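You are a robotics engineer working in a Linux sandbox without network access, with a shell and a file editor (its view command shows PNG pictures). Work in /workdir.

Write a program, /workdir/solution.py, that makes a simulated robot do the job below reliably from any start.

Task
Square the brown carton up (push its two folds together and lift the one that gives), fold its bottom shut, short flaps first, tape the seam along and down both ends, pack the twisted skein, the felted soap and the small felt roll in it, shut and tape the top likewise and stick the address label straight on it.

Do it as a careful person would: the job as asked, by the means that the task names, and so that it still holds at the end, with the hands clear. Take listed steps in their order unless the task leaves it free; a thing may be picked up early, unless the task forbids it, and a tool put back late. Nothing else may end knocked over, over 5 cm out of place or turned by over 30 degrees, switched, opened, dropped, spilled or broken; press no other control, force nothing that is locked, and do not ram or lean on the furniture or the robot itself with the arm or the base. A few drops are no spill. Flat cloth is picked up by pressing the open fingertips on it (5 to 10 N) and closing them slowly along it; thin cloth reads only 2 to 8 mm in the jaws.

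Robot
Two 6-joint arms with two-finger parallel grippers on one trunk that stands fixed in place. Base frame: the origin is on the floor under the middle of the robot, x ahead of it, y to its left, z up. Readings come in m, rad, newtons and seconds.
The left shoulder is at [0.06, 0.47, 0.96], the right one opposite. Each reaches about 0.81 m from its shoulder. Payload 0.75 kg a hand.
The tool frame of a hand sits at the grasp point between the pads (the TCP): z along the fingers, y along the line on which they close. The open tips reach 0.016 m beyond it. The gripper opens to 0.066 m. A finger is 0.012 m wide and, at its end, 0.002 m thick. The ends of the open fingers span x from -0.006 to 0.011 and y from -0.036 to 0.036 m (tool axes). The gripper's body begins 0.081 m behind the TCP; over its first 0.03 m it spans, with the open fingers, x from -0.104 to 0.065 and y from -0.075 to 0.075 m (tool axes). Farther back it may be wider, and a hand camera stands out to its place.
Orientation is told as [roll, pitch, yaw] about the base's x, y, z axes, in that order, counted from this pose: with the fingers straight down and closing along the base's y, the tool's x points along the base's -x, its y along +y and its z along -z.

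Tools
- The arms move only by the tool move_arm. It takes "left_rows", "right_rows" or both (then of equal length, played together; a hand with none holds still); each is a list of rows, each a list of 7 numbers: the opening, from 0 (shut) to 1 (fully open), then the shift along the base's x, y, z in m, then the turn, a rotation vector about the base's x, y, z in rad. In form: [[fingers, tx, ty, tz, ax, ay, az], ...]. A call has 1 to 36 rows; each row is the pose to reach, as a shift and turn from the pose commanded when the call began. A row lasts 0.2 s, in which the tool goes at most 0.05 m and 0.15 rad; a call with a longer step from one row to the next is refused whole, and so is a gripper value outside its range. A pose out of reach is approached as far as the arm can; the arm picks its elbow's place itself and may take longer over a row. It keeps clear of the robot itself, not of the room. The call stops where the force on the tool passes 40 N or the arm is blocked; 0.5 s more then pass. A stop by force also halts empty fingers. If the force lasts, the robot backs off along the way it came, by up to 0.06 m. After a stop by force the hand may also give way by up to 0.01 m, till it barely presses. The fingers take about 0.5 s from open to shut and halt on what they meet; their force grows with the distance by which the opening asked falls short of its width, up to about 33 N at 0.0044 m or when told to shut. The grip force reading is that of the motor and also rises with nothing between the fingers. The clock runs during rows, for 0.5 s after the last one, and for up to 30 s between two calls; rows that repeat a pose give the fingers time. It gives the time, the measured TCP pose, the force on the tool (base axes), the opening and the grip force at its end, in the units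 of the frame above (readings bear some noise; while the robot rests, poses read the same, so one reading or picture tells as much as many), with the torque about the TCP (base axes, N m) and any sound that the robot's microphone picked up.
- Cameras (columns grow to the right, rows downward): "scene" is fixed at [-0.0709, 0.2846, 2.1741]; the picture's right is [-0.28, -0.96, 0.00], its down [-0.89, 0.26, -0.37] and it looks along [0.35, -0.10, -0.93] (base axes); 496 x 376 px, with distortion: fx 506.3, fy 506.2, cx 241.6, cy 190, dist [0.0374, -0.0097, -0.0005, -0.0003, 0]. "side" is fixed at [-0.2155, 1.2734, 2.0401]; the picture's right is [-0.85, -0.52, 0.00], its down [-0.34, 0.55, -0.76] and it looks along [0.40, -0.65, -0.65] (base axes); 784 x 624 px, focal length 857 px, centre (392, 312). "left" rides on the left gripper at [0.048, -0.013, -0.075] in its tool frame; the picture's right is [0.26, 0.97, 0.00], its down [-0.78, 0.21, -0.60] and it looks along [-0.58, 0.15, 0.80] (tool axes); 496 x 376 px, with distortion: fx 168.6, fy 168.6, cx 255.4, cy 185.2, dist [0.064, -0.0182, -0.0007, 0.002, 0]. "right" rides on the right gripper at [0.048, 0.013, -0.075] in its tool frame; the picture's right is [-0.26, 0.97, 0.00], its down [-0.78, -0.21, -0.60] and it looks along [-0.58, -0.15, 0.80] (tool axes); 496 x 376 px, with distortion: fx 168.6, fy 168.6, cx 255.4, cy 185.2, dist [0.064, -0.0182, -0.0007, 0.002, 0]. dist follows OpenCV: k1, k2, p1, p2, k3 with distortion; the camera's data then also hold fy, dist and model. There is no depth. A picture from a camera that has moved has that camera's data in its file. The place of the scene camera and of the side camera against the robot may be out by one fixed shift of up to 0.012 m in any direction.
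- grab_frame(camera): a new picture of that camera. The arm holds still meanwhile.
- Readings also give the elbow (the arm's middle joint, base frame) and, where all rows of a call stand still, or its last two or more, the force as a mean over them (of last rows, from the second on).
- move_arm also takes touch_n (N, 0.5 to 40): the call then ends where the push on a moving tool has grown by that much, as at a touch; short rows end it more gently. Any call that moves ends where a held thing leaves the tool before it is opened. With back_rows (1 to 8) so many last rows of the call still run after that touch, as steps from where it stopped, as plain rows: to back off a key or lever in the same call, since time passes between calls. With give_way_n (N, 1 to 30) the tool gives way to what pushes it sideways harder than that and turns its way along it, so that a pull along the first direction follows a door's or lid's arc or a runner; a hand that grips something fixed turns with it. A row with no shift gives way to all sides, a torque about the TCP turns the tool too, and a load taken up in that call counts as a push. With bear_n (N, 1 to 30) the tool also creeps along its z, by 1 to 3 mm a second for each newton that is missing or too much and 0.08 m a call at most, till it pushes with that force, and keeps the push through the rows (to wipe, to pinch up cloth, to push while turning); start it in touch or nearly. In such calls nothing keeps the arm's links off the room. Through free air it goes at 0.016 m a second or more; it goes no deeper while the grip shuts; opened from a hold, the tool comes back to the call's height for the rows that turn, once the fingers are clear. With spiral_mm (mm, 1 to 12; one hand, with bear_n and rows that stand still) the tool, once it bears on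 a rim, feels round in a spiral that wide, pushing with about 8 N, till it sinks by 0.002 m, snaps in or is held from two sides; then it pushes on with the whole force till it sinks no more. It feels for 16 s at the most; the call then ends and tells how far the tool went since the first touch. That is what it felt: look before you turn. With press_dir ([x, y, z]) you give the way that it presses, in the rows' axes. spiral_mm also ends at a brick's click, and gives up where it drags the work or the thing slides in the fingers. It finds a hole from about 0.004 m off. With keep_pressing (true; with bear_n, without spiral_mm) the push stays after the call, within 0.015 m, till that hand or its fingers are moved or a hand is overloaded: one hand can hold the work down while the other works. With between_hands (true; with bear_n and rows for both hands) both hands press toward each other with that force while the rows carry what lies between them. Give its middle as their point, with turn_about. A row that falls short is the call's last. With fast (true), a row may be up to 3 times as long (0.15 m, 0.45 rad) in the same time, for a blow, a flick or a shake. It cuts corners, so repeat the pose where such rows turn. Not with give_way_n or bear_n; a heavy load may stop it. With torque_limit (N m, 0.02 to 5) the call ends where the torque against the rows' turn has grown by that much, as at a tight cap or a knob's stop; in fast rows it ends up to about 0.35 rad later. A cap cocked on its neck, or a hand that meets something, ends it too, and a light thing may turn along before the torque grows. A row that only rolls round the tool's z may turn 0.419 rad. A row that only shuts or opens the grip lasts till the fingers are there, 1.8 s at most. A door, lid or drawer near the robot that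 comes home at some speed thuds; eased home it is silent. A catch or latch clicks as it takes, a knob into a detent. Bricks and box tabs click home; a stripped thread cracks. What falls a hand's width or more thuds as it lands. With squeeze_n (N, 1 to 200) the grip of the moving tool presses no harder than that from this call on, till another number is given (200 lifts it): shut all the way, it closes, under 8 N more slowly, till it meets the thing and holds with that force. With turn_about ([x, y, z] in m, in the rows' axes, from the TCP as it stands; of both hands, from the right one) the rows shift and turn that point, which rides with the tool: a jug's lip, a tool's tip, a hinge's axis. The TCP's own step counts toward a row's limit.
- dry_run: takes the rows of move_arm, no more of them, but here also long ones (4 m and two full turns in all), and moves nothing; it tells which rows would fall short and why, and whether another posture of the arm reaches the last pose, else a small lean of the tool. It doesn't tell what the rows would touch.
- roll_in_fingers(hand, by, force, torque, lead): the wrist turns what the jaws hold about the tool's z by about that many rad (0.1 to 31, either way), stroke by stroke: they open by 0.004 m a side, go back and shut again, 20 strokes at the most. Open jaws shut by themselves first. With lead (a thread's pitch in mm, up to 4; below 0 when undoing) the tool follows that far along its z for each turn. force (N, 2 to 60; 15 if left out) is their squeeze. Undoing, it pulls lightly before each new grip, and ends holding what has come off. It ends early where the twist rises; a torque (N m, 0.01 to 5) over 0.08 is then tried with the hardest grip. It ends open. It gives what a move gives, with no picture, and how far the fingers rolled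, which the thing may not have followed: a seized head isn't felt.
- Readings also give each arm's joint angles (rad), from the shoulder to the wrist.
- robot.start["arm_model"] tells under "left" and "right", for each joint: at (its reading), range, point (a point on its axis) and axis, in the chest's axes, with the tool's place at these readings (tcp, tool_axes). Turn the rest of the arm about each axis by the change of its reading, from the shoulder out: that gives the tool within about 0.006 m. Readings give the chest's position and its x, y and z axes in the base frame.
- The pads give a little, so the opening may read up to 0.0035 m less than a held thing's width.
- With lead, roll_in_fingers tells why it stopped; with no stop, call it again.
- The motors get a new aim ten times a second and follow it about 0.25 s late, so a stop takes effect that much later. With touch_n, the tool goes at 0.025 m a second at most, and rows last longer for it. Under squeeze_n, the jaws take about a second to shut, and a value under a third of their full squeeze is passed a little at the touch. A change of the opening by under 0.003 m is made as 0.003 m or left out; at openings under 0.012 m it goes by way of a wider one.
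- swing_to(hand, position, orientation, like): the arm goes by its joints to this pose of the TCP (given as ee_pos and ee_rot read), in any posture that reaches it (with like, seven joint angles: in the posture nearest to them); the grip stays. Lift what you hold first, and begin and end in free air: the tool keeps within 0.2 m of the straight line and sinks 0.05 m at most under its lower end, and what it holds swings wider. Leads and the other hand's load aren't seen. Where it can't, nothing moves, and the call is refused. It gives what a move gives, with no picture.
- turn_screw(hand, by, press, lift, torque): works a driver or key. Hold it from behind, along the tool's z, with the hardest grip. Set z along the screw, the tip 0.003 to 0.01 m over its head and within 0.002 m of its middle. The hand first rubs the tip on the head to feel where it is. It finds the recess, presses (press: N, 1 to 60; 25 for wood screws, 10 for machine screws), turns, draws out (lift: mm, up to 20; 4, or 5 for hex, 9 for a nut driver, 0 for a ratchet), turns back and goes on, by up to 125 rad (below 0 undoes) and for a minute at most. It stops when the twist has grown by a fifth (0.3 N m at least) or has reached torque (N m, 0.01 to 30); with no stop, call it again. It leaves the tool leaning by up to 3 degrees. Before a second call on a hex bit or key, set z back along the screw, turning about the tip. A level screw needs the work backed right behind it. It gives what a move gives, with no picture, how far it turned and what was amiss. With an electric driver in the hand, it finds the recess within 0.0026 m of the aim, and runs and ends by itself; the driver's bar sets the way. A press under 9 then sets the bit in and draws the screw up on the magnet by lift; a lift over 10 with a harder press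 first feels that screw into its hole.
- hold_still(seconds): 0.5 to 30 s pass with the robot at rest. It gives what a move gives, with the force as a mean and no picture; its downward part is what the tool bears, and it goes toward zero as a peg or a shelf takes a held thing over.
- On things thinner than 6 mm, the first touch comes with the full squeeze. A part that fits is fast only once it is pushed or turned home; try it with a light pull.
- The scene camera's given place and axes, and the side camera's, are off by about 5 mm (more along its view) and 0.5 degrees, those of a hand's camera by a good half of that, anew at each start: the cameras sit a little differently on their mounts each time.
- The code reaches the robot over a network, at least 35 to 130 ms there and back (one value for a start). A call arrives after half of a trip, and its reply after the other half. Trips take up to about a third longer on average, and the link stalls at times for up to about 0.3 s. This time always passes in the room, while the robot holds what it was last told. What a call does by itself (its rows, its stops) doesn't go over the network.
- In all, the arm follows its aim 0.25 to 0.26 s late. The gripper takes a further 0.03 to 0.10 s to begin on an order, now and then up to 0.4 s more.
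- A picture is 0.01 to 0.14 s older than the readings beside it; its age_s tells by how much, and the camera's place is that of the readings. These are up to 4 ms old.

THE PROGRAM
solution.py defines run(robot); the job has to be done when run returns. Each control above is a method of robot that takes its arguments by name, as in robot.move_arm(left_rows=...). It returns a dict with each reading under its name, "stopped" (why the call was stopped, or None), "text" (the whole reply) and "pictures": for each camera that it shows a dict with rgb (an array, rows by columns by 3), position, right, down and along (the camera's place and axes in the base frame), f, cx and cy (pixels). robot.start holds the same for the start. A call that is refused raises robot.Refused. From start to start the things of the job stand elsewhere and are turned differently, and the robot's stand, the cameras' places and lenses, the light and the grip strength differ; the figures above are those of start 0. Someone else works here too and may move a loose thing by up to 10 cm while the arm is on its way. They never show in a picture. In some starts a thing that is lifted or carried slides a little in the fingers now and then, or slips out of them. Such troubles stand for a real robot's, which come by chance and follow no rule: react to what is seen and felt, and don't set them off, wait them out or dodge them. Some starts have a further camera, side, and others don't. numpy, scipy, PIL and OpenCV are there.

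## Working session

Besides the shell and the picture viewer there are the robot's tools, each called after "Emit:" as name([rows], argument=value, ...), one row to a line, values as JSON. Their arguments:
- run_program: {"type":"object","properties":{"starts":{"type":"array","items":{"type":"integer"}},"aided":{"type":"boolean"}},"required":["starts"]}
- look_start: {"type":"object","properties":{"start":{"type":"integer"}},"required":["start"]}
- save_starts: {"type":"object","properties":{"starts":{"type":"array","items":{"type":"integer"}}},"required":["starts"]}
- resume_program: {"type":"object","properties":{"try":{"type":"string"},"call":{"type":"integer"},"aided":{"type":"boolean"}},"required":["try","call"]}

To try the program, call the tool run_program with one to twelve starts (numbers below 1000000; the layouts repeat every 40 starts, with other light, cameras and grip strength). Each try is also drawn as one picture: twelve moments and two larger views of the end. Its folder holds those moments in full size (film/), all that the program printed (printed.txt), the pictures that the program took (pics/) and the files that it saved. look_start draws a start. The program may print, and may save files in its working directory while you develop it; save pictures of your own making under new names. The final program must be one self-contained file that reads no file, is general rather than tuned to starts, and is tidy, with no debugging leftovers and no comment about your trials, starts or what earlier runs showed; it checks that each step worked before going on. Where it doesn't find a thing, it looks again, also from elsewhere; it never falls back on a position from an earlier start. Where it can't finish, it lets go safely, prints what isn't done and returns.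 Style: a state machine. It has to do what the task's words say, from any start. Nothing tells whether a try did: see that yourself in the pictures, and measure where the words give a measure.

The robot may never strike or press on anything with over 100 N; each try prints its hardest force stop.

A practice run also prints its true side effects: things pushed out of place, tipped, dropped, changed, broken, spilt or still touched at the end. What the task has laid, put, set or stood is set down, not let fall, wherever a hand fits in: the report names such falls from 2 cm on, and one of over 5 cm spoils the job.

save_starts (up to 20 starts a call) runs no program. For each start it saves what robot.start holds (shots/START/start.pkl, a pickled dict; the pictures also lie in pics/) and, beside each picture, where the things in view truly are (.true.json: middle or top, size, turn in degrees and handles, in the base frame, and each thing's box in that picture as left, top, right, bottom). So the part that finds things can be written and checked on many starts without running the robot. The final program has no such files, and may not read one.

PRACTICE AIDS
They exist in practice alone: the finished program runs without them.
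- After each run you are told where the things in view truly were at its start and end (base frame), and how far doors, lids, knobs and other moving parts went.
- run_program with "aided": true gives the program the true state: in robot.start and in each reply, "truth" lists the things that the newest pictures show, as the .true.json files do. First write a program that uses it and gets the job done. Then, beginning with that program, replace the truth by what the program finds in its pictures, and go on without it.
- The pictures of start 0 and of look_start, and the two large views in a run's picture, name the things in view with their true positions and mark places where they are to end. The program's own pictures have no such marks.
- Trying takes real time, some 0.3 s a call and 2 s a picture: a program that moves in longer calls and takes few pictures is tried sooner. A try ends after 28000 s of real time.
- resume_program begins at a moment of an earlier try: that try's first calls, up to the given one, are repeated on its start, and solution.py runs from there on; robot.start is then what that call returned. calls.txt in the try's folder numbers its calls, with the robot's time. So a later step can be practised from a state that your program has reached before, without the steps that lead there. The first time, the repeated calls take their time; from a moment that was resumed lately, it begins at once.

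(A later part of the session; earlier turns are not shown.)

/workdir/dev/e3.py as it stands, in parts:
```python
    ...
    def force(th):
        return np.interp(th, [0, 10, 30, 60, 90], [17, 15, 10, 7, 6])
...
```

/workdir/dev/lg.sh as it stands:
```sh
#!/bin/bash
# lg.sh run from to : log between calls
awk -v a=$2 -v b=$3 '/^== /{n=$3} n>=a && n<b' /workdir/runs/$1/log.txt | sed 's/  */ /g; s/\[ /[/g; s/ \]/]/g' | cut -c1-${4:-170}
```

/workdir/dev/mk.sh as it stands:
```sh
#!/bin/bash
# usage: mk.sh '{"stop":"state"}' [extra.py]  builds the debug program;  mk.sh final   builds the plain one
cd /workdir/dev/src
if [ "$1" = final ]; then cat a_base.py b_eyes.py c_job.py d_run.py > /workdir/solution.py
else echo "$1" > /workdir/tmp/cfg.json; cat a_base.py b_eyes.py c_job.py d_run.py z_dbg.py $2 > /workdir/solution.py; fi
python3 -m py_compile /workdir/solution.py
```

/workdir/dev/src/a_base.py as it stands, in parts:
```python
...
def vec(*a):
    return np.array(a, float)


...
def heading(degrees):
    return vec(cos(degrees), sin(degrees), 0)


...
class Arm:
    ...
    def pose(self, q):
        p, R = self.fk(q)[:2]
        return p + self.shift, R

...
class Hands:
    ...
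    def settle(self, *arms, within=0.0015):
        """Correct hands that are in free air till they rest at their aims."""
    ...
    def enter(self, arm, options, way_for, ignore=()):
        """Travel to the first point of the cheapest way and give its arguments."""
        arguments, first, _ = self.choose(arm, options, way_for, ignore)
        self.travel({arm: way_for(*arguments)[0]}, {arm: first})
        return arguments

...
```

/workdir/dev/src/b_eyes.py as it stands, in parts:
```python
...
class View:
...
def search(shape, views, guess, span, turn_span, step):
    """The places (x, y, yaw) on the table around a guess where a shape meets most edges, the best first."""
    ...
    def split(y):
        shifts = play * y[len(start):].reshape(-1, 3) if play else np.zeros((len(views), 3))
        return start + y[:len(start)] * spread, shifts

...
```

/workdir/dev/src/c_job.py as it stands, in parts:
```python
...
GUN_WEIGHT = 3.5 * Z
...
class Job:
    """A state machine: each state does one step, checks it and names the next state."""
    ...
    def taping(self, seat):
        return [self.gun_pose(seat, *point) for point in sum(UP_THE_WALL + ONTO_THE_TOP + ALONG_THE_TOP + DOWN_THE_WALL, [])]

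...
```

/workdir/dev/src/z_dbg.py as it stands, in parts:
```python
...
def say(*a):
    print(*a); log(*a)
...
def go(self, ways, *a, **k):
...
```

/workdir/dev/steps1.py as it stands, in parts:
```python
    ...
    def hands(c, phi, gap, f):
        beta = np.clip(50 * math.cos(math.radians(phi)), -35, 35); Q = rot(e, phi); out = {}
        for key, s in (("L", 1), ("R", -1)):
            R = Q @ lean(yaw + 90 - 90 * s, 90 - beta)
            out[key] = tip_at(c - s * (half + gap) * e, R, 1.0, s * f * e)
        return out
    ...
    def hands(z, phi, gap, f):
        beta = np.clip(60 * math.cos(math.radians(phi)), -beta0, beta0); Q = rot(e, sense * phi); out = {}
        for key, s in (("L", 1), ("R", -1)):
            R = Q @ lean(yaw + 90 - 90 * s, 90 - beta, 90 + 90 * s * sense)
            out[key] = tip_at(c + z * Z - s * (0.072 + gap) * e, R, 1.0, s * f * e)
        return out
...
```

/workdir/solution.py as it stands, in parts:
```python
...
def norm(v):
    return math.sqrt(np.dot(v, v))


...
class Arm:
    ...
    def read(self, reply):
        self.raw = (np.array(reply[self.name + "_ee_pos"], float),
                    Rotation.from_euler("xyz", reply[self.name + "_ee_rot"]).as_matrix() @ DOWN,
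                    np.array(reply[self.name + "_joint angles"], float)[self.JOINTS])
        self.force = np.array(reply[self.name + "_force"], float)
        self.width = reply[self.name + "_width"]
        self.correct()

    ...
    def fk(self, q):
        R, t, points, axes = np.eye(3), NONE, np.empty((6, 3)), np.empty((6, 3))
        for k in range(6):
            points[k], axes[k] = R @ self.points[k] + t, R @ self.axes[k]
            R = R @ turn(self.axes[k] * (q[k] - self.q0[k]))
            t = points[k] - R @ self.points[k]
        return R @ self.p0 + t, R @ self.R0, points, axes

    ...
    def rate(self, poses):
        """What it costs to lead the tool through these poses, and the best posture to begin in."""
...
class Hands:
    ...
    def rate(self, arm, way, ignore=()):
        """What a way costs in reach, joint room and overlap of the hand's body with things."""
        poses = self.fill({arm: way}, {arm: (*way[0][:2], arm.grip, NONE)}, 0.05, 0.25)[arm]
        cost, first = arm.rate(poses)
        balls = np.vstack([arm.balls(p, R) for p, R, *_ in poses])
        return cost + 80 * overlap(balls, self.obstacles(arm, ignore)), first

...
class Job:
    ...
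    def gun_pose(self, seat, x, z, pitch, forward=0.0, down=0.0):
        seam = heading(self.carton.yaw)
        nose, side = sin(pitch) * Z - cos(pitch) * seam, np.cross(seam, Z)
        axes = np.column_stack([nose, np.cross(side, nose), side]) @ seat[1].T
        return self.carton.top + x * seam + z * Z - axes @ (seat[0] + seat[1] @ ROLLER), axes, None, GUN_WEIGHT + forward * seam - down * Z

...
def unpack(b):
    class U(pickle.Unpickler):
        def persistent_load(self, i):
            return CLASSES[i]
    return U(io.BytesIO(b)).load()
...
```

Emit:
resume_program(try="100_start6", call=173, aided=true)

```text
start 6: the program ran to its end; ended at 710 s after 230 calls; force stops 6, the hardest at 40 N; side effects: order back bottom is still touched; order front bottom is still touched; order gun is still touched; picture: runs/104_start6/film.png
truly, at the start (base frame, m): brown carton middle [0.515, 0.11, 0.742], turned -90.0 degrees; twisted skein middle [0.471, 0.307, 0.758], turned 158.0 degrees; brown carton inside top [0.47, 0.11, 0.813], turned -90.0 degrees; felted soap middle [0.503, 0.471, 0.756], turned 102.0 degrees; small felt roll middle [0.379, 0.472, 0.759], turned -114.0 degrees; address label middle [0.545, -0.41, 0.815], turned -90.0 degrees; brown carton back bottom flap middle [0.429, -0.03, 0.751], turned to 0.0 degrees (shut 90.0, open 0.0); brown carton right bottom flap middle [0.433, -0.065, 0.744], turned to -0.0 degrees (shut 90.0, open 0.0); brown carton left bottom flap middle [0.433, 0.145, 0.748], turned to 0.0 degrees (shut 90.0, open 0.0); brown carton front bottom flap middle [0.429, 0.11, 0.742], turned to 0.0 degrees (shut 90.0, open 0.0); brown carton left wall middle [0.515, 0.145, 0.748], turned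 to 2.0 degrees (shut 90.0, open 0.0); brown carton back wall middle [0.515, -0.03, 0.751], turned to 178.0 degrees (shut 90.0, open 0.0); leaflet middle [0.734, 0.32, 0.887], turned -90.0 degrees; brown carton right wall middle [0.515, -0.065, 0.744], turned to 2.0 degrees (shut 90.0, open 0.0); brown carton left top flap middle [0.597, 0.145, 0.748], turned to 0.0 degrees (shut 90.0, open 0.0); brown carton front top flap middle [0.601, 0.11, 0.742], turned to 0.0 degrees (shut 90.0, open 0.0)
truly, at the end (base frame, m): brown carton middle [0.364, -0.072, 0.861], turned -25.0 degrees; twisted skein middle [0.471, 0.307, 0.758], turned 158.0 degrees; brown carton inside top [0.394, -0.007, 0.906], turned -25.0 degrees; felted soap middle [0.503, 0.471, 0.756], turned 102.0 degrees; small felt roll middle [0.379, 0.472, 0.759], turned -114.0 degrees; address label middle [0.545, -0.41, 0.815], turned -90.0 degrees; brown carton left bottom flap middle [0.332, 0.021, 0.908], turned to 89.6 degrees (shut 90.0, open 0.0); brown carton left wall middle [0.301, 0.038, 0.861], turned to 87.2 degrees (shut 90.0, open 0.0); teal tape gun middle [0.599, -0.114, 0.965], turned 175.0 degrees; brown carton front bottom flap middle [0.379, -0.04, 0.913], turned to 88.7 degrees (shut 90.0, open 0.0); brown carton back bottom flap middle [0.415, 0.023, 0.913], turned to 89.1 degrees (shut 90.0, open 0.0); brown carton back wall middle [0.431, 0.055, 0.861], turned to 92.8 degrees (shut 90.0, open 0.0); brown carton left top flap middle [0.3, 0.038, 0.779], turned to -1.1 degrees (shut 90.0, open 0.0); brown carton right bottom flap middle [0.462, -0.037, 0.906], turned to 93.7 degrees (shut 90.0, open 0.0); brown carton front top flap middle [0.366, -0.067, 0.775], turned to 8.2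 degrees (shut 90.0, open 0.0); brown carton back top flap middle [0.431, 0.056, 0.775], turned to 0.1 degrees (shut 90.0, open 0.0)
truly, parts that move: brown carton back bottom flap turns from 90 (shut) to 0 (open) degrees: 0 at the start, 0 to 90.4 on the way, 89.1 at the end; brown carton right bottom flap turns from 90 (shut) to 0 (open) degrees: -0 at the start, -0 to 94.1 on the way, 93.7 at the end; brown carton left bottom flap turns from 90 (shut) to 0 (open) degrees: 0 at the start, 0 to 90 on the way, 89.6 at the end; brown carton front bottom flap turns from 90 (shut) to 0 (open) degrees: 0 at the start, 0 to 90.3 on the way, 88.7 at the end; brown carton left wall turns from 90 (shut) to 0 (open) degrees: 2 at the start, 2 to 88 on the way, 87.2 at the end; brown carton back wall turns from 90 (shut) to 0 (open) degrees: 178 at the start, 92 to 178 on the way, 92.8 at the end; brown carton right wall turns from 90 (shut) to 0 (open) degrees: 2 at the start, 2 to 87.5 on the way, 87.3 at the end; brown carton left top flap turns from 90 (shut) to 0 (open) degrees: 0 at the start, -1.2 to 0 on the way, -1.1 at the end
resumed 103_start6/state173.key tape 0.000
  STOP 195 in row 4 (right hand): the force on the tool passed its limit at 40 N (the reading
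tape: stopped in row 4 (right hand): the force on the tool passed its limit at 40 N (the readings are from after the stop); the commanded pose is now the measured one
  STOP 241 in row 5 (right hand): the force on the tool passed its limit at 40 N (the reading
tape: stopped in row 5 (right hand): the force on the tool passed its limit at 40 N (the readings are from after the stop); the commanded pose is now the measured one
  STOP 242 in row 4 (right hand): the force on the tool passed its limit at 40 N (the reading
recover: stopped in row 4 (right hand): the force on the tool passed its limit at 40 N (the readings are from after the stop); the commanded pose is now the measured one
  STOP 298 in row 4 (right hand): the force on the tool passed its limit at 40 N (the reading
tape: stopped in row 4 (right hand): the force on the tool passed its limit at 40 N (the readings are from after the stop); the commanded pose is now the measured one
  STOP 339 in row 6 (right hand): the force on the tool passed its limit at 40 N (the reading
tape: stopped in row 6 (right hand): the force on the tool passed its limit at 40 N (the readings are from after the stop); the commanded pose is now the measured one
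  STOP 379 in row 4 (right hand): the force on the tool passed its limit at 40 N (the reading
tape: stopped in row 4 (right hand): the force on the tool passed its limit at 40 N (the readings are from after the stop); the commanded pose is now the measured one
tape@173 recover@195 inspect@204 left@208 take_gun@215 right_gun@222 tape@227 recover@241 recover@242 inspect@253 left@257 take_gun@264 right_gun@271 tape@276 recover@298 inspect@307 left@311 take_gun@318 right_gun@325 tape@330 recover@339 inspect@349 left@353 take_gun@360 right_gun@367 tape@372 recover@379 -> recover
```

```bash
cd /workdir && dev/lg.sh 104_start6 173 196 230 | head -50
```

```text
== tape 173
 choose right [] [0.4 0.5 0.8 0.7 1. -0.7] 0.40
 [174 330s travel:511] r [0.586 -0.095 1.146] e[1 -2 3] r0 F[-11 -5 -9] w0.0217
 held 32 roller [0.16 0.033 0.103] q0.77
 [176 331s tape:2142] r [0.615 -0.113 1.074] e[0 -2 0] r1 F[-12 -3 -7] w0.0217
 [177 334s tape:2143] r [0.595 -0.096 1.039] e[-2 4 -10] r2 F[12 2 -4] w0.0217
TRIAL -70 3 a F [9. 8. -4.] T [-0.06 -0.21 0.15] 0.0217
 W88.0 Wb92.0 bb90.3 bt-1.0 fb90.3 ft11.4 lb90.0 lt-1.2 rb94.1 c [0.371, -0.068, 0.86] -29 t90 ROLLER [121. -5. -40.] psi -71 err [-0. 5. 3.] axis 0.9 1.0
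 [178 335s tape:2145] r [0.594 -0.096 1.026] e[-2 5 -1] r2 F[4 -1 -1] w0.0217
TRIAL -70 3 b F [4. 1. -1.] T [-0.18 -0.3 0.18] 0.0217
 W88.0 Wb92.0 bb90.3 bt-1.0 fb90.3 ft11.4 lb90.0 lt-1.2 rb94.1 c [0.371, -0.068, 0.86] -29 t90 ROLLER [123. -5. -55.] psi -72 err [-1. 7. 4.] axis 0.7 1.3
 [179 336s tape:2147] r [0.616 -0.111 1.029] e[1 0 0] r0 F[-11 -4 -7] w0.0217
 held 30 roller [0.163 0.033 0.1] q0.78
 [181 338s tape:2142] r [0.617 -0.111 1.064] e[2 1 -11] r1 F[4 1 -8] w0.0217
 [182 340s tape:2143] r [0.593 -0.093 1.043] e[-3 8 -7] r3 F[7 1 -2] w0.0217
TRIAL -70 4.5 a F [6. 4. -2.] T [-0.22 -0.49 0.18] 0.0217
 W88.0 Wb92.0 bb90.3 bt-1.0 fb90.3 ft11.4 lb90.0 lt-1.2 rb94.1 c [0.371, -0.068, 0.86] -29 t90 ROLLER [122. 1. -37.] psi -72 err [-3. 2. 3.] axis 1.2 -0.4
 [183 341s tape:2145] r [0.592 -0.093 1.026] e[-5 8 -1] r3 F[5 0 0] w0.0217
TRIAL -70 4.5 b F [5. 2. -0.] T [-0.17 -0.51 0.14] 0.0217
 W88.0 Wb92.0 bb90.3 bt-1.0 fb90.3 ft11.4 lb90.0 lt-1.2 rb94.1 c [0.371, -0.068, 0.86] -29 t90 ROLLER [122. 1. -56.] psi -73 err [-4. 2. 4.] axis 1.2 -0.7
 [184 343s tape:2147] r [0.616 -0.113 1.032] e[1 -1 1] r0 F[-11 -4 -5] w0.0217
 held 30 roller [0.164 0.031 0.1] q0.78
 [186 344s tape:2142] r [0.616 -0.113 1.075] e[1 -2 -1] r0 F[-10 -4 -7] w0.0217
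 [187 346s tape:2143] r [0.592 -0.091 1.042] e[-4 10 -8] r4 F[10 0 -2] w0.0217
TRIAL -70 6 a F [9. 5. -2.] T [-0.23 -0.63 0.1] 0.0217
 W88.0 Wb92.0 bb90.3 bt-1.0 fb90.3 ft11.4 lb90.0 lt-1.2 rb94.1 c [0.371, -0.068, 0.86] -29 t90 ROLLER [122. -1. -40.] psi -72 err [-2. 3. 3.] axis 2.0 0.1
 [188 348s tape:2145] r [0.592 -0.092 1.027] e[-5 9 0] r4 F[5 -2 0] w0.0217
TRIAL -70 6 b F [5. 1. -0.] T [-0.21 -0.59 0.1] 0.0217
 W88.0 Wb92.0 bb90.3 bt-1.0 fb90.3 ft11.4 lb90.0 lt-1.2 rb94.1 c [0.371, -0.068, 0.86] -29 t90 ROLLER [122. 1. -55.] psi -73 err [-3. 2. 3.] axis 1.7 -0.7
 [189 349s tape:2147] r [0.616 -0.114 1.032] e[1 -3 2] r0 F[-11 -3 -6] w0.0217
 held 29 roller [0.166 0.03 0.097] q0.77
 [191 350s tape:2142] r [0.619 -0.113 1.067] e[4 -2 -9] r1 F[4 2 -8] w0.0217
 [192 353s tape:2143] r [0.59 -0.088 1.047] e[-6 13 -4] r4 F[7 0 -2] w0.0217
 heard rip
TRIAL -70 7.5 a rip F [6. 4. -2.] T [-0.27 -0.76 0.1] 0.0217
 W88.0 Wb92.1 bb90.3 bt-0.9 fb90.3 ft11.4 lb90.0 lt-1.2 rb94.1 c [0.371, -0.067, 0.86] -29 t90 ROLLER [124. 5. -38.] psi -74 err [-7. 1. 4.] axis 2.1 -1.6
 [193 354s tape:2145] r [0.589 -0.088 1.03] e[-8 13 2] r5 F[4 -3 0] w0.0217
 heard rip
TRIAL -70 7.5 b rip rip F [5. -1. -0.] T [-0.22 -0.79 0.08] 0.0217
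 W87.9 Wb92.1 bb90.3 bt-0.9 fb90.3 ft11.4 lb90.0 lt-1.2 rb94.1 c [0.371, -0.067, 0.86] -29 t90 ROLLER [124. 5. -56.] psi -75 err [-8. 2. 5.] axis 2.3 -1.9
 [194 356s tape:2147] r [0.617 -0.112 1.032] e[2 -1 1] r0 F[-11 -3 -5] w0.0217
 STOP 195 in row 4 (right hand): the force on the tool passed its limit at 40 N (the reading
 TROUBLE stopped in row 4 (right hand): the force on the tool passed its limit at 40 N (the readings are from after the stop); the commanded pose is now the measured one
 [195 357s tape:2149] r [0.606 -0.098 1.016] e[0 0 0] r0 F[-5 -1 -4] w0.0217
 heard snap
 ^ raised in tape:2149
== recover 195
 [196 359s free_hands:1149] r [0.566 -0.128 1.067] e[4 -1 -24] r2 F[11 4 -4] w0.0217
 [197 360s settle:395] r [0.564 -0.126 1.089] e[1 1 -2] r1 F[3 2 -8] w0.0217
 choose right [] [0.5 0.2 1.9 -0.4 0.6 -2.4] 0.12
```

```bash
cd /workdir && grep -B3 -A3 "STOP" runs/104_start6/log.txt | sed 's/  */ /g' | grep -v TROUBLE | cut -c1-130 | sed -n 7,42p; grep -c . runs/104_start6/calls.txt; sed -n 195,197p runs/104_start6/calls.txt | cut -c1-600
```

```text
--
 [238 441s tape:2147] r [ 0.62 -0.102 1.031] e[ 2 -2 1] r0 F[-13 -4 -6] w0.0217
 held 33 roller [0.161 0.031 0.105] q0.77
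 [240 442s tape:2142] r [ 0.62 -0.101 1.076] e[ 1 -2 1] r0 F[-13 -5 -8] w0.0217
 STOP 241 in row 5 (right hand): the force on the tool passed its limit at 40 N (the reading
 [241 443s tape:2143] r [ 0.61 -0.088 1.025] e[0 0 0] r0 F[-12 -4 -7] w0.0217
 ^ raised in tape:2143
== recover 241
 STOP 242 in row 4 (right hand): the force on the tool passed its limit at 40 N (the reading
 [242 445s free_hands:1149] r [ 0.603 -0.106 0.984] e[0 0 0] r0 F[-8 -3 -5] w0.0217
 ^ raised in free_hands:1149
--
TRIAL -70 7.5 b rip F [ 5. 0. -1.] T [-0.22 -0.77 0.09] 0.0219
 W87.2 Wb92.8 bb90.4 bt0.6 fb90.3 ft7.8 lb90.0 lt-1.2 rb93.9 c [0.368, -0.069, 0.861] -27 t90 ROLLER [123. 4. -57.] psi -75 err [-
 [297 545s tape:2147] r [ 0.615 -0.11 1.033] e[ 3 -2 1] r0 F[-11 -4 -6] w0.0217
 STOP 298 in row 4 (right hand): the force on the tool passed its limit at 40 N (the reading
 [298 546s tape:2149] r [ 0.602 -0.095 1.01 ] e[0 0 0] r0 F[-10 -2 -5] w0.0217
 heard snap
--
 [336 626s tape:2147] r [ 0.614 -0.108 1.032] e[ 1 -3 2] r1 F[-12 -4 -6] w0.0217
 held 33 roller [0.159 0.033 0.105] q0.78
 [338 627s tape:2142] r [ 0.614 -0.105 1.075] e[ 2 -2 1] r0 F[-13 -5 -8] w0.0217
 STOP 339 in row 6 (right hand): the force on the tool passed its limit at 40 N (the reading
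 [339 628s tape:2143] r [ 0.598 -0.087 1.023] e[0 0 0] r0 F[-10 -3 -6] w0.0217
 ^ raised in tape:2143
--
 W87.3 Wb92.7 bb90.3 bt0.7 fb90.3 ft7.6 lb90.0 lt-1.1 rb93.8 c [0.364, -0.071, 0.861] -25 t90 ROLLER [123. -8. -55.] psi -72 err [
 [378 708s tape:2147] r [ 0.608 -0.103 1.029] e[ 0 -1 0] r0 F[-10 -4 -6] w0.0217
 heard snap
 STOP 379 in row 4 (right hand): the force on the tool passed its limit at 40 N (the reading
 [379 710s tape:2149] r [ 0.598 -0.093 1.011] e[0 0 0] r0 F[-8 -3 -5] w0.0217
 ^ raised in tape:2149
403
195 349.2 s move_arm
196 349.3 s grab_frame
197 350.4 s move_arm
```

View /workdir/runs/104_start6/film.png

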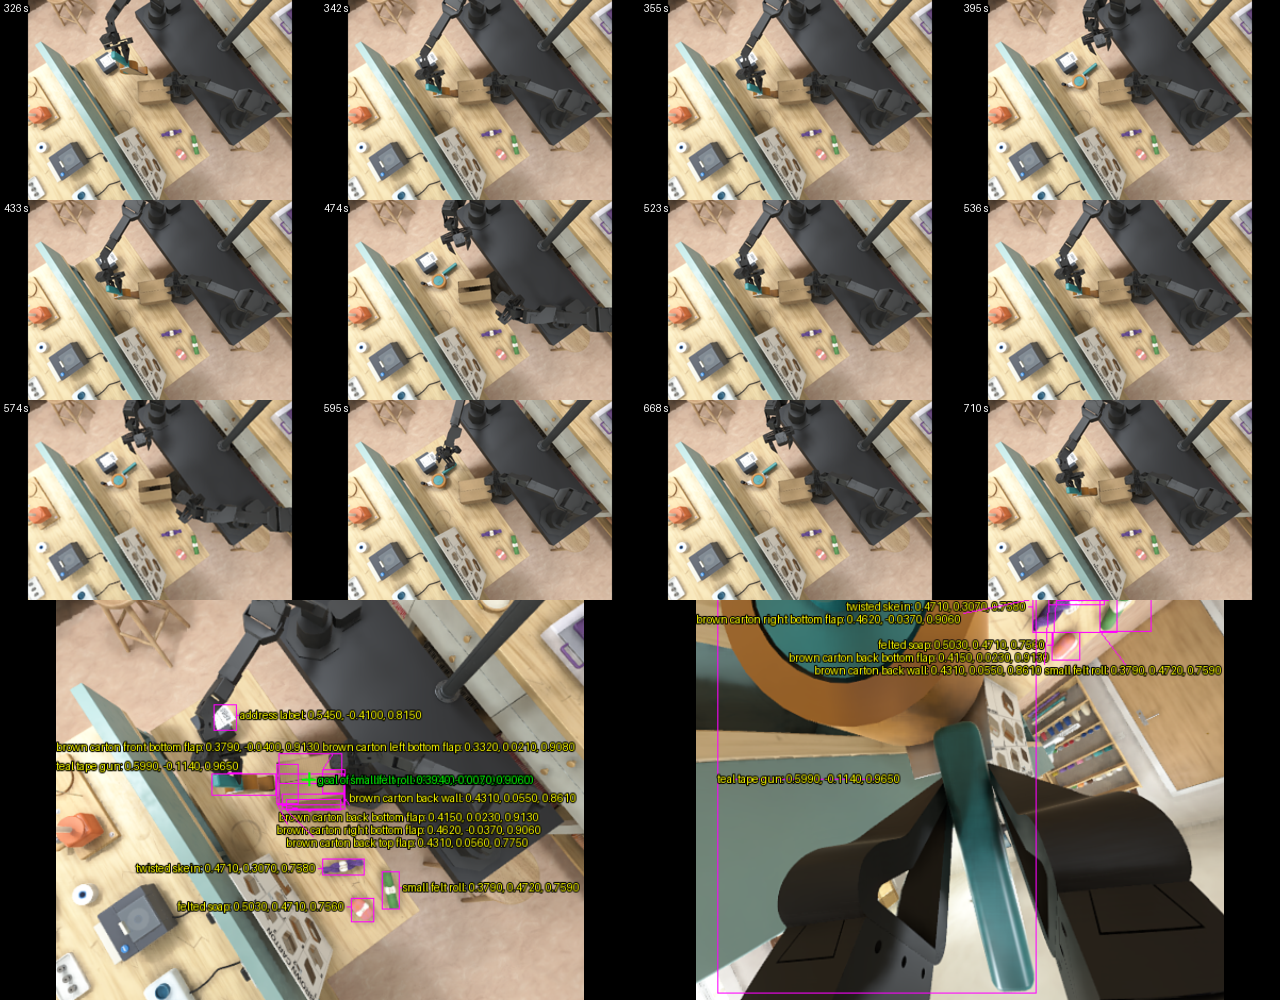

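```bash
cd /workdir && cat dev/off.py | head -30; cat > tmp/u1.py <<'EOF'
import os; os.chdir('/workdir/tmp')
exec(open('/workdir/solution.py').read())
state, job = unpack(open('/workdir/runs/104_start6/state173.pkl','rb').read())
R = job.R; print(job.carton.numbers, job.front, norm(R.upper), R.fore, R.hand, R.shoulder)
for pt in [(0.14,-0.045,-70),(0.14,0,-70),(0.15,0.05,-90),(0.15,-0.05,-55),(0.119,-0.04,-85),(0.119,-0.04,-70),(-0.119,-0.04,-148),(-0.134,0.006,-148)]:
    p, A, *_ = job.gun_pose(job.seat, *pt); q = R.rate([(p, A)])[1]
    w = p - R.hand * A[:, 2] - R.shoulder
    at, _, pts, ax = R.fk(q); J = np.vstack([np.cross(ax, at - pts).T, ax.T])
    print(pt, q.round(2), round(norm(w), 3), np.linalg.norm(np.linalg.inv(J.T)[:3], axis=0).round(1))
EOF
python3 tmp/u1.py
```

```text
import sys, pickle, time, glob
sys.path.insert(0, '/workdir/dev')
exec(open('/workdir/dev/src/a_base.py').read()); exec(open('/workdir/dev/src/b_eyes.py').read())
import lay
from PIL import Image
np.set_printoptions(precision=1, suppress=True, linewidth=200)
class Fake:
    def __init__(self, start): self.start = start
def survey(s):
    start, log = pickle.load(open(f'/workdir/runs/060_start{s}/survey.pkl', 'rb'))
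    h = Hands(Fake(start)); e = Eyes(h); views = []
    for cam, r in log:
        a = {'left': h.L, 'right': h.R}.get(cam)
        if a:
            a.read(start); p0, R0, _ = a.raw; c0 = start['pictures'][cam]; c = r['pictures'][cam]
            A = lambda c: np.column_stack([c[k] for k in ("right", "down", "along")])
            R = Rotation.from_matrix(A(c) @ A(c0).T @ R0).as_matrix(); p = c['position'] - R @ R0.T @ (c0['position'] - p0)
            a.raw = p, R, max(a.postures(p, R)[0], key=lambda q: q[4])
        views.append(View(r['pictures'][cam], cam, {'left': h.L, 'right': h.R}.get(cam)))
    truth = {t['name']: t for _, r in log for t in r['truth']}
    return h, e, views, {**lay.things(s), **truth}
def calibrated(s):
    h, e, views, T = survey(s)
    h.L.offset, h.L.shift, h.R.offset, h.R.shift, e.mounts = pickle.load(open(f'/workdir/tmp/cal{s}.pkl', 'rb'))
    for v in views: v.place(e.mounts[v.camera])
    e.balance(views, (*T['brown carton']['centre'][:2], T['brown carton']['yaw']))
    return h, e, views, T
[  0.407  -0.005 -29.689  -2.342  90.     90.     90.     90.   ] 0.3310000000000002 0.30589677997651427 0.29993856037265004 0.19972523863413374 [ 0.06 -0.47  0.96]
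(0.14, -0.045, -70) [ 0.34  0.66  0.98  0.97  0.99 -0.86] 0.56 [1.9 4.7 8.7 2.6 3.1 4.9]
(0.14, 0, -70) [ 0.34  0.66  0.82  0.9   1.08 -0.71] 0.576 [ 1.9  5.6 10.8  2.5  3.8  5.2]
(0.15, 0.05, -90) [ 0.48  0.44  0.92  0.6   0.94 -0.7 ] 0.566 [2.1 4.9 9.3 2.6 4.3 4.1]
(0.15, -0.05, -55) [ 0.24  0.96  0.58  1.07  1.22 -0.65] 0.597 [ 1.7  8.8 17.5  2.9  4.6  8.4]
(0.119, -0.04, -85) [ 0.49  0.42  1.28  0.83  0.72 -0.94] 0.519 [2.1 3.7 6.4 3.5 3.  4.7]
(0.119, -0.04, -70) [ 0.37  0.6   1.07  0.98  0.95 -0.87] 0.55 [1.9 4.3 7.8 2.7 2.9 4.6]
(-0.119, -0.04, -148) [ 1.66  0.57  1.39 -1.46  1.04  0.78] 0.504 [2.  3.5 5.9 2.2 1.9 4.1]
(-0.134, 0.006, -148) [ 1.69  0.55  1.27 -1.37  1.09  0.62] 0.524 [2.  3.7 6.5 2.  2.  4.2]
```

```bash
cd /workdir && for r in 102 103; do grep -A1 TRIAL runs/${r}_start6/log.txt | grep -v "^--" | sed 's/  */ /g; s/.*ROLLER/ROLLER/; s/err.*//' | paste - - | head -14 | cut -c1-150; done
```

```text
TRIAL -0.046 7 [0, 0, -88] 	ROLLER [122. -2. -54.] psi -91 
TRIAL -0.046 7 [-0.004, 0, -88] 	ROLLER [123. 1. -54.] psi -91 
TRIAL -0.046 7 [0.004, 0, -88] 	ROLLER [122. 0. -53.] psi -91 
TRIAL -0.046 7 [-0.008, 0, -88] 	ROLLER [123. -11. -61.] psi -91 
TRIAL -0.046 7 [0.008, 0, -88] 	ROLLER [123. 8. -56.] psi -92 
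TRIAL -0.046 7 [-0.012, 0, -88] 	ROLLER [121. -11. -54.] psi -91 
TRIAL -0.046 7 [0.012, 0, -88] 	ROLLER [122. 18. -54.] psi -91 
TRIAL -0.026 7 [0, 0, -88] 	ROLLER [121. 6. -33.] psi -91 
TRIAL -0.026 7 [0, -3, -88] 	ROLLER [121. 1. -36.] psi -91 
TRIAL -0.026 7 [0, 3, -88] 	ROLLER [124. 5. -35.] psi -92 
TRIAL -0.026 7 [0, -6, -88] 	ROLLER [123. 4. -35.] psi -92 
TRIAL -0.026 7 [0, 6, -88] 	ROLLER [124. 1. -36.] psi -92 
TRIAL -0.008 7 [0, 0, -88] 	ROLLER [124. 1. -22.] psi -92 
TRIAL -0.046 7 [0, 0, -88] 	ROLLER [125. 6. -54.] psi -91 
TRIAL -0.05 -55 3 F [ 2. 3. -9.] T [ 0.07 -0.43 -0.16] 0.0217	ROLLER [121. -2. -62.] psi -57 
TRIAL -0.05 -55 5 F [ 4. 1. -8.] T [-0. -0.52 -0.19] 0.0217	ROLLER [122. -3. -65.] psi -59 
TRIAL -0.05 -55 7 F [ 6. 2. -8.] T [-0.02 -0.68 -0.02] 0.0217	ROLLER [121. -2. -68.] psi -60 
TRIAL -0.05 -55 9 F [ 6. 1. -9.] T [ 0.1 -0.84 -0.27] 0.0219	ROLLER [122. -1. -72.] psi -62 
TRIAL -0.05 -55 11 F [ 7. 2. -10.] T [ 0.13 -1.02 -0.32] 0.0226	ROLLER [122. -0. -79.] psi -65 
TRIAL -0.05 -55 13 F [ 6. 4. -9.] T [ 0.13 -0.95 -0.3 ] 0.0236	ROLLER [122. -3. -88.] psi -68 
TRIAL -0.028 -70 3 F [ 3. 2. -8.] T [ 0.05 -0.26 -0.17] 0.0217	ROLLER [122. 0. -43.] psi -73 
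TRIAL -0.028 -70 5 F [ 4. 4. -8.] T [ 0.03 -0.45 -0.2 ] 0.0217	ROLLER [120. -3. -42.] psi -74 
TRIAL -0.028 -70 7 F [ 5. 3. -8.] T [ 0.12 -0.65 -0.19] 0.0217	ROLLER [120. -3. -44.] psi -74 
TRIAL -0.028 -70 9 rip F [ 5. 2. -8.] T [ 0.05 -0.75 -0.13] 0.0221	ROLLER [121. -2. -48.] psi -77 
TRIAL top 0.08 2 snap, rip F [1. 4. 4.] T [ 0.29 -0.07 0.12] 0.0217	ROLLER [90. 2. 12.] psi -106 
TRIAL top 0.04 2 rip F [-1. 0. 6.] T [-0.35 0.12 -0.14] 0.0217	ROLLER [48. 3. 12.] psi -105 
```

```bash
cd /workdir && dev/lg.sh 100_start5 491 540 150 | grep -v "held\|travel" | head -48
```

```text
== tape 491
 choose right [] [0.6 0.6 0.9 0.6 0.9 -0.6] 0.32
 [494 889s roll_tape:1676] r [0.571 -0.034 0.969] e[0 1 3] r0 F[0 0 -1] w0.0217
 [496 892s roll_tape:1676] r [0.534 -0.011 0.954] e[-9 9 -7] r4 F[14 6 -6] w0.0217
 heard rip
 [498 895s roll_tape:1676] r [0.491 0.011 1.012] e[-9 9 -8] r5 F[14 7 -5] w0.0217
 heard rip, snap, rip, rip
 [500 898s roll_tape:1676] r [0.432 0.038 1.037] e[-1 1 -1] r0 F[6 9 0] w0.0217
 heard rip
 [502 900s roll_tape:1676] r [0.413 0.044 1.034] e[4 -6 -2] r2 F[4 6 3] w0.0217
 heard rip
 [504 902s roll_tape:1676] r [0.397 0.055 1.04] e[4 -3 -1] r1 F[-1 -3 0] w0.0217
 heard rip
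 rips7
 [505 905s tape:1701] l [0.362 0.165 0.894] e[0 -1 0] r0 F[3 -6 -2] w0.0516
 heard rip
 choose left [-90.0] [0.5 0.6 1.3 0.8 1.3 -0.3] 0.07
 [507 910s steady:1689] l [0.422 0.082 0.859] e[-1 0 2] r0 F[2 0 2] w0.0
 [508 911s steady:1690] l [0.42 0.083 0.84] e[-2 1 -5] r1 F[1 2 14] w0.0
 [510 915s roll_tape:1676] r [0.332 0.092 1.035] e[7 -1 -2] r2 F[-1 -8 3] w0.0217
 heard rip
 [512 919s roll_tape:1676] r [0.235 0.142 1.003] e[5 -1 -6] r3 F[1 -8 1] w0.0217
 heard rip, rip, rip
 [514 923s roll_tape:1676] r [0.158 0.186 0.967] e[3 3 0] r2 F[-1 2 -1] w0.0217
 heard rip, rip
 rips6
 [516 926s roll_tape:1676] r [0.174 0.176 0.949] e[8 -1 1] r4 F[-4 2 -1] w0.022
 heard rip
 [518 928s roll_tape:1676] r [0.174 0.175 0.925] e[7 -2 1] r5 F[-3 -7 -1] w0.0223
 heard rip, snap, rip
 rips3
 STOP 519 in row 4 (right hand): the force on the tool passed its limit at 40 N (the reading
 TROUBLE stopped in row 4 (right hand): the force on the tool passed its limit at 40 N (the readings are from after the stop); the commanded pose is n
 [519 929s tape:1706] r [0.178 0.168 0.892] e[0 0 0] r0 F[-1 4 -4] w0.0217
 ^ raised in tape:1706
== recover 519
 [520 931s free_hands:1149] r [0.169 0.12 1.008] e[0 2 -3] r1 F[-1 13 -5] w0.0217
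 heard snap
 choose right [] [0.8 0.4 1.7 -0.6 0.6 -2.2] 0.14
 [522 941s put_back:1134] r [0.501 -0.148 0.766] e[2 0 9] r2 F[-3 -3 0] w0.0217
 [523 942s jaws:384] r [0.502 -0.147 0.767] e[3 0 9] r2 F[-3 -4 1] w0.0658
 [524 944s put_back:1137] r [0.503 -0.148 0.895] e[4 0 9] r1 F[2 -1 -4] w0.0658
 [525 946s jaws:384] l [0.412 0.065 0.864] e[-9 -17 23] r2 F[-2 -4 14] w0.0638
 [526 947s let_go:1435] l [0.436 0.107 0.887] e[4 2 -3] r1 F[1 -1 -6] w0.0661
 [527 949s free_hands:1149] l [0.405 0.133 1.007] e[3 0 -3] r1 F[1 -1 -7] w0.0661
== inspect 527
 tape [-0.01 0.01 0.02 -0. 0.31 0.03 0.29 -inf -inf 0.05 0.04]
 fit 531 upright 0.390 0.047 -27 sh7 q0.26 ? ? ? ? 1s
```

```bash
cd /workdir && grep -n -B12 "STOP 241" runs/104_start6/log.txt | grep "TRIAL\|heard" | cut -c1-100; cat > dev/src/x1.py <<'EOF'
def tape(self):
    R, left = self.R, heading(self.carton.yaw + 90); seam = heading(self.carton.yaw)
    self.hands.enter(R, [(0.0,)], lambda: self.taping(self.seat), ["carton", "hand"])
    def P(*a): return self.gun_pose(self.seat, *a)
    def rec(*a):
        r = self.hands.robot.last; say("T", *a, self.hands.heard, "F", R.force.round(), R.tip, np.round(r["right_joint angles"], 2), r["right_gripper_force"])
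    def G(tag, way, **k):
        try: self.go({R: way}, **k); rec(tag)
        except Stopped: rec(tag, "STOP"); say(self.hands.robot.last["text"][:300]); self.go({R: way}, step=0.005, swing=0.03); self.hands.settle(R)
    G("in", [P(0.14, 0.0, -70), P(0.128, -0.045, -70)], step=0.007)
    for step in (0.01, 0.03, 0.045):
        G("out", [P(0.14, -0.045, -70)], step=0.01)
        G(f"up{step}", [P(0.15, 0.05, -90)], step=step)
        G("in", [P(0.14, 0.0, -70), P(0.128, -0.045, -70)], step=0.007)
    G("out", [P(0.14, -0.045, -70), P(0.14, 0.0, -70)], step=0.01)
    G("push", [(None, None, None, GUN_WEIGHT + 1.5 * seam), (None, None, None, GUN_WEIGHT - 2.5 * seam)])
    return "done"
Job.tape = tape
EOF
dev/mk.sh '{"max":1,"cams":["scene"]}' x1.py
```

```text
101-TRIAL -70 4.5 a  F [14. 12. -2.] T [-0.16 -0.43  0.12] 0.0217
104-TRIAL -70 4.5 b  F [ 6.  4. -5.] T [ 0.04 -0.44  0.02] 0.0217
```

Emit:
resume_program(try="100_start6", call=173, aided=true)

```text
start 6: the program ran to its end; ended at 376 s after 20 calls; force stops 2, the hardest at 40 N; side effects: order back bottom is still touched; order front bottom is still touched; order gun is still touched; picture: runs/105_start6/film.png
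truly, at the start (base frame, m): brown carton middle [0.515, 0.11, 0.742], turned -90.0 degrees; twisted skein middle [0.471, 0.307, 0.758], turned 158.0 degrees; brown carton inside top [0.47, 0.11, 0.813], turned -90.0 degrees; felted soap middle [0.503, 0.471, 0.756], turned 102.0 degrees; small felt roll middle [0.379, 0.472, 0.759], turned -114.0 degrees; address label middle [0.545, -0.41, 0.815], turned -90.0 degrees; brown carton back bottom flap middle [0.429, -0.03, 0.751], turned to 0.0 degrees (shut 90.0, open 0.0); brown carton right bottom flap middle [0.433, -0.065, 0.744], turned to -0.0 degrees (shut 90.0, open 0.0); brown carton left bottom flap middle [0.433, 0.145, 0.748], turned to 0.0 degrees (shut 90.0, open 0.0); brown carton front bottom flap middle [0.429, 0.11, 0.742], turned to 0.0 degrees (shut 90.0, open 0.0); brown carton left wall middle [0.515, 0.145, 0.748], turned to 2.0 degrees (shut 90.0, open 0.0); brown carton back wall middle [0.515, -0.03, 0.751], turned to 178.0 degrees (shut 90.0, open 0.0); leaflet middle [0.734, 0.32, 0.887], turned -90.0 degrees; brown carton right wall middle [0.515, -0.065, 0.744], turned to 2.0 degrees (shut 90.0, open 0.0); brown carton left top flap middle [0.597, 0.145, 0.748], turned to 0.0 degrees (shut 90.0, open 0.0); brown carton front top flap middle [0.601, 0.11, 0.742], turned to 0.0 degrees (shut 90.0, open 0.0)
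truly, at the end (base frame, m): brown carton middle [0.371, -0.068, 0.86], turned -29.0 degrees; twisted skein middle [0.471, 0.307, 0.758], turned 158.0 degrees; brown carton inside top [0.406, -0.006, 0.905], turned -29.0 degrees; felted soap middle [0.503, 0.471, 0.756], turned 102.0 degrees; small felt roll middle [0.379, 0.472, 0.759], turned -114.0 degrees; address label middle [0.545, -0.41, 0.815], turned -90.0 degrees; brown carton left bottom flap middle [0.345, 0.026, 0.908], turned to 89.6 degrees (shut 90.0, open 0.0); brown carton left wall middle [0.315, 0.044, 0.861], turned to 87.4 degrees (shut 90.0, open 0.0); teal tape gun middle [0.604, -0.116, 1.035], turned 155.0 degrees; brown carton front bottom flap middle [0.388, -0.038, 0.914], turned to 85.5 degrees (shut 90.0, open 0.0); brown carton back bottom flap middle [0.428, 0.023, 0.914], turned to 86.5 degrees (shut 90.0, open 0.0); brown carton back wall middle [0.446, 0.055, 0.861], turned to 92.6 degrees (shut 90.0, open 0.0); brown carton left top flap middle [0.315, 0.045, 0.778], turned to -1.2 degrees (shut 90.0, open 0.0); brown carton right bottom flap middle [0.472, -0.04, 0.905], turned to 94.0 degrees (shut 90.0, open 0.0); brown carton front top flap middle [0.375, -0.061, 0.775], turned to 11.8 degrees (shut 90.0, open 0.0); brown carton back top flap middle [0.446, 0.056, 0.775], turned to -0.7 degrees (shut 90.0, open 0.0)
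truly, parts that move: brown carton back bottom flap turns from 90 (shut) to 0 (open) degrees: 0 at the start, 0 to 90.3 on the way, 86.5 at the end; brown carton right bottom flap turns from 90 (shut) to 0 (open) degrees: -0 at the start, -0 to 94.1 on the way, 94 at the end; brown carton left bottom flap turns from 90 (shut) to 0 (open) degrees: 0 at the start, 0 to 90 on the way, 89.6 at the end; brown carton front bottom flap turns from 90 (shut) to 0 (open) degrees: 0 at the start, 0 to 90.3 on the way, 85.5 at the end; brown carton left wall turns from 90 (shut) to 0 (open) degrees: 2 at the start, 2 to 88 on the way, 87.4 at the end; brown carton back wall turns from 90 (shut) to 0 (open) degrees: 178 at the start, 92 to 178 on the way, 92.6 at the end; brown carton right wall turns from 90 (shut) to 0 (open) degrees: 2 at the start, 2 to 2 on the way, 2 at the end; brown carton left top flap turns from 90 (shut) to 0 (open) degrees: 0 at the start, -1.2 to 0 on the way, -1.2 at the end
resumed 104_start6/state173.key tape 0.000
T in  F [14.  5. -3.] [ 0.607 -0.105  1.018] [ 0.35  0.65  0.    1.02  1.    0.96 -0.84] 33.1
T out  F [-12.  -4.  -5.] [ 0.616 -0.111  1.031] [ 0.33  0.66  0.    0.97  1.    0.98 -0.84] 32.8
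T up0.01  F [ 3.  2. -7.] [ 0.574 -0.083  1.138] [ 0.48  0.46  0.    0.91  0.62  0.94 -0.66] 33.5
T in  F [15.  5. -4.] [ 0.608 -0.104  1.019] [ 0.35  0.65  0.    1.02  1.    0.96 -0.84] 33.1
T out  F [-12.  -4.  -6.] [ 0.616 -0.111  1.03 ] [ 0.33  0.66  0.    0.97  1.    0.98 -0.84] 33.0
  STOP 180 in row 4 (right hand): the force on the tool passed its limit at 40 N (the reading
T up0.03 STOP  F [-5. -1. -4.] [ 0.607 -0.098  1.014] [ 0.38  0.65  0.    0.99  0.87  0.94 -0.79] 33.4
time_s: 345.2
left_ee_pos: [0.3321, 0.0299, 0.9327]
left_ee_rot: [0.022, -0.613, -0.541]
left_force: [-2.5, 3.0, 4.9]
left_wrist_torque: [-0.18, 0.04, -0.11]
left_width: 0.052
left_gripper_force: 0.8
left_joint angles: [1.152, 0.319, 0.0, 1.698, -0.571, 0.696, 0.979]
left_elbow: [0.121, 0.332, 1.226
T in  F [14.  5. -4.] [ 0.605 -0.105  1.03 ] [ 0.35  0.62  0.    1.04  1.01  0.94 -0.86] 33.0
T out  F [-12.  -3.  -6.] [ 0.613 -0.111  1.039] [ 0.33  0.63  0.    0.99  1.    0.97 -0.84] 33.4
  STOP 186 in row 4 (right hand): the force on the tool passed its limit at 40 N (the reading
T up0.045 STOP  F [ 0.  1. -2.] [ 0.602 -0.094  1.025] [ 0.4   0.63  0.    0.98  0.83  0.93 -0.78] 32.8
time_s: 359.9
left_ee_pos: [0.3325, 0.029, 0.9343]
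left_ee_rot: [0.023, -0.616, -0.544]
left_force: [-1.6, 2.8, 3.2]
left_wrist_torque: [-0.16, 0.02, -0.05]
left_width: 0.052
left_gripper_force: 1.2
left_joint angles: [1.152, 0.319, 0.0, 1.695, -0.572, 0.698, 0.979]
left_elbow: [0.121, 0.332, 1.226]
T in  F [14.  5. -4.] [ 0.603 -0.107  1.028] [ 0.35  0.62  0.    1.05  1.01  0.95 -0.86] 32.7
T out  F [-12.  -3.  -8.] [ 0.613 -0.115  1.083] [ 0.33  0.64  0.    0.84  0.92  1.06 -0.7 ] 33.0
T push  F [-5. -1. -5.] [ 0.605 -0.102  1.082] [ 0.35  0.64  0.    0.83  0.92  1.07 -0.69] 33.3
tape@173 -> done
```

```bash
cd /workdir && cat > dev/src/x1.py <<'EOF'
def tape(self):
    global say
    R = self.R; say0, say = say, log
    self.hands.enter(R, [(0.0,)], lambda: self.taping(self.seat), ["carton", "hand"])
    def to(q):
        for _ in range(3):
            try:
                n = int(np.abs(q - R.aim_q).max() / 0.02) + 1
                self.go({R: [R.pose(R.aim_q + (q - R.aim_q) * k / n) for k in range(1, n + 1)]}, free=True); return
            except Stopped: pass
    for q3 in (0.8, 1.0, 1.25):
        out = []
        for d2, d3, ease in ((-0.03, 0.002, 0), (-0.06, 0.002, 0), (-0.06, 0.002, 1), (-0.008, 0.016, 0), (-0.015, 0.03, 0), (-0.03, 0.06, 0), (-0.03, 0.06, 1), (-0.06, 0.06, 0), (-0.06, 0.06, 1), (0.06, -0.002, 0), (0.06, -0.03, 0)):
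            q = vec(0.25, 0.78 - q3 / 2, q3, 0.6, 0.94, -0.7)
            to(q + vec(0, -0.02, 0.03, 0, 0, 0) * -np.sign(d2)); to(q)
            ks = np.cumsum([0.15, 0.4, 0.7, 1, 1, 1] if ease else [1, 1, 1, 1])
            try:
                self.go({R: [R.pose(q + k * vec(0, d2, d3, 0, 0, 0)) for k in ks]}, step=0.06, swing=0.2); r = "."
            except Stopped as e:
                r = "S" + re.search(r"row (\d+)", str(e)).group(1)
            out.append(f"{d2},{d3}{'e' * ease}:{r}")
        say0(q3, *out)
    return "done"
Job.tape = tape
EOF
dev/mk.sh '{"max":1,"cams":["scene"]}' x1.py
```

```text
(no output)
```

Emit:
resume_program(try="100_start6", call=173)

```text
start 6: the program ran to its end; ended at 501 s after 100 calls; force stops 0; side effects: order back bottom is still touched; order front bottom is still touched; order gun is still touched; picture: runs/106_start6/film.png
truly, at the start (base frame, m): brown carton middle [0.515, 0.11, 0.742], turned -90.0 degrees; twisted skein middle [0.471, 0.307, 0.758], turned 158.0 degrees; brown carton inside top [0.47, 0.11, 0.813], turned -90.0 degrees; felted soap middle [0.503, 0.471, 0.756], turned 102.0 degrees; small felt roll middle [0.379, 0.472, 0.759], turned -114.0 degrees; address label middle [0.545, -0.41, 0.815], turned -90.0 degrees; brown carton back bottom flap middle [0.429, -0.03, 0.751], turned to 0.0 degrees (shut 90.0, open 0.0); brown carton right bottom flap middle [0.433, -0.065, 0.744], turned to -0.0 degrees (shut 90.0, open 0.0); brown carton left bottom flap middle [0.433, 0.145, 0.748], turned to 0.0 degrees (shut 90.0, open 0.0); brown carton front bottom flap middle [0.429, 0.11, 0.742], turned to 0.0 degrees (shut 90.0, open 0.0); brown carton left wall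 middle [0.515, 0.145, 0.748], turned to 2.0 degrees (shut 90.0, open 0.0); brown carton back wall middle [0.515, -0.03, 0.751], turned to 178.0 degrees (shut 90.0, open 0.0); leaflet middle [0.734, 0.32, 0.887], turned -90.0 degrees; brown carton right wall middle [0.515, -0.065, 0.744], turned to 2.0 degrees (shut 90.0, open 0.0); brown carton left top flap middle [0.597, 0.145, 0.748], turned to 0.0 degrees (shut 90.0, open 0.0); brown carton front top flap middle [0.601, 0.11, 0.742], turned to 0.0 degrees (shut 90.0, open 0.0)
truly, at the end (base frame, m): brown carton middle [0.373, -0.067, 0.86], turned -29.0 degrees; twisted skein middle [0.471, 0.307, 0.758], turned 158.0 degrees; brown carton inside top [0.407, -0.004, 0.906], turned -29.0 degrees; felted soap middle [0.503, 0.471, 0.756], turned 102.0 degrees; small felt roll middle [0.379, 0.472, 0.759], turned -114.0 degrees; address label middle [0.545, -0.41, 0.815], turned -90.0 degrees; brown carton left bottom flap middle [0.346, 0.028, 0.908], turned to 90.0 degrees (shut 90.0, open 0.0); brown carton left wall middle [0.315, 0.046, 0.861], turned to 88.0 degrees (shut 90.0, open 0.0); teal tape gun middle [0.619, -0.247, 1.044], turned -163.0 degrees; brown carton front bottom flap middle [0.389, -0.036, 0.911], turned to 90.3 degrees (shut 90.0, open 0.0); brown carton back bottom flap middle [0.428, 0.025, 0.912], turned to 90.3 degrees (shut 90.0, open 0.0); brown carton back wall middle [0.446, 0.057, 0.861], turned to 92.0 degrees (shut 90.0, open 0.0); brown carton left top flap middle [0.315, 0.047, 0.778], turned to -1.2 degrees (shut 90.0, open 0.0); brown carton right bottom flap middle [0.472, -0.039, 0.905], turned to 94.0 degrees (shut 90.0, open 0.0); brown carton front top flap middle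 [0.376, -0.06, 0.775], turned to 10.9 degrees (shut 90.0, open 0.0); brown carton back top flap middle [0.446, 0.058, 0.775], turned to -0.2 degrees (shut 90.0, open 0.0)
truly, parts that move: brown carton back bottom flap turns from 90 (shut) to 0 (open) degrees: 0 at the start, 0 to 90.3 on the way, 90.3 at the end; brown carton right bottom flap turns from 90 (shut) to 0 (open) degrees: -0 at the start, -0 to 94.1 on the way, 94 at the end; brown carton left bottom flap turns from 90 (shut) to 0 (open) degrees: 0 at the start, 0 to 90 on the way, 90 at the end; brown carton front bottom flap turns from 90 (shut) to 0 (open) degrees: 0 at the start, 0 to 90.3 on the way, 90.3 at the end; brown carton left wall turns from 90 (shut) to 0 (open) degrees: 2 at the start, 2 to 88 on the way, 88 at the end; brown carton back wall turns from 90 (shut) to 0 (open) degrees: 178 at the start, 92 to 178 on the way, 92 at the end; brown carton right wall turns from 90 (shut) to 0 (open) degrees: 2 at the start, 2 to 2 on the way, 2 at the end; brown carton left top flap turns from 90 (shut) to 0 (open) degrees: 0 at the start, -1.2 to 0 on the way, -1.2 at the end
resumed 105_start6/state173.key tape 0.000
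0.8 -0.03,0.002:. -0.06,0.002:. -0.06,0.002e:. -0.008,0.016:. -0.015,0.03:. -0.03,0.06:. -0.03,0.06e:. -0.06,0.06:. -0.06,0.06e:. 0.06,-0.002:. 0.06,-0.03:.
1.0 -0.03,0.002:. -0.06,0.002:. -0.06,0.002e:. -0.008,0.016:. -0.015,0.03:. -0.03,0.06:. -0.03,0.06e:. -0.06,0.06:. -0.06,0.06e:. 0.06,-0.002:. 0.06,-0.03:.
1.25 -0.03,0.002:. -0.06,0.002:. -0.06,0.002e:. -0.008,0.016:. -0.015,0.03:. -0.03,0.06:. -0.03,0.06e:. -0.06,0.06:. -0.06,0.06e:. 0.06,-0.002:. 0.06,-0.03:.
tape@173 -> done
```

```bash
cd /workdir && cat > dev/src/x1.py <<'EOF'
def tape(self):
    global say
    R = self.R; say0, say = say, log
    self.hands.enter(R, [(0.0,)], lambda: self.taping(self.seat), ["carton", "hand"])
    def to(q):
        for _ in range(3):
            try:
                n = int(np.abs(q - R.aim_q).max() / 0.02) + 1
                self.go({R: [R.pose(R.aim_q + (q - R.aim_q) * k / n) for k in range(1, n + 1)]}, free=True); self.hands.settle(R, within=0.004); return
            except Stopped: say0("slow stop")
    q = vec(0.22, 0.66, 0.97, 1.0, 0.98, -0.84)
    for d, ease in (((0.04, -0.06, 0.0, -0.095, -0.01, 0.04), 0), ((0.04, -0.06, 0.0, -0.095, -0.01, 0.04), 1), ((0, -0.06, 0, 0, 0, 0), 0), ((0, -0.03, 0, 0, 0, 0), 0), ((0, -0.06, 0.02, 0, 0, 0), 0), ((0, -0.06, -0.02, 0, 0, 0), 0), ((0, -0.03, 0.06, 0, 0, 0), 0),
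                    ((0, 0, 0, -0.1, 0, 0), 0), ((0.02, 0, 0, -0.095, 0, 0.04), 0)):
        to(q + vec(0, -0.02, 0.03, 0, 0, 0)); to(q); z0 = R.tip
        ks = np.cumsum([0.15, 0.4, 0.7, 1, 1, 1] if ease else [1, 1, 1, 1])
        t0 = self.hands.robot.last["time_s"]
        try:
            self.go({R: [R.pose(q + k * vec(*d)) for k in ks]}, step=0.06, swing=0.2); r = "."
        except Stopped as e:
            r = str(e)[8:20] + str(e)[85:] + " | ".join(l for l in self.hands.robot.last["text"].split("\n")[17:])[:300]
        say0(d, ease, r, (R.q - q).round(2), round(self.hands.robot.last["time_s"] - t0, 1))
    return "done"
Job.tape = tape
EOF
dev/mk.sh '{"max":1,"cams":["scene"]}' x1.py
```

```text
(no output)
```

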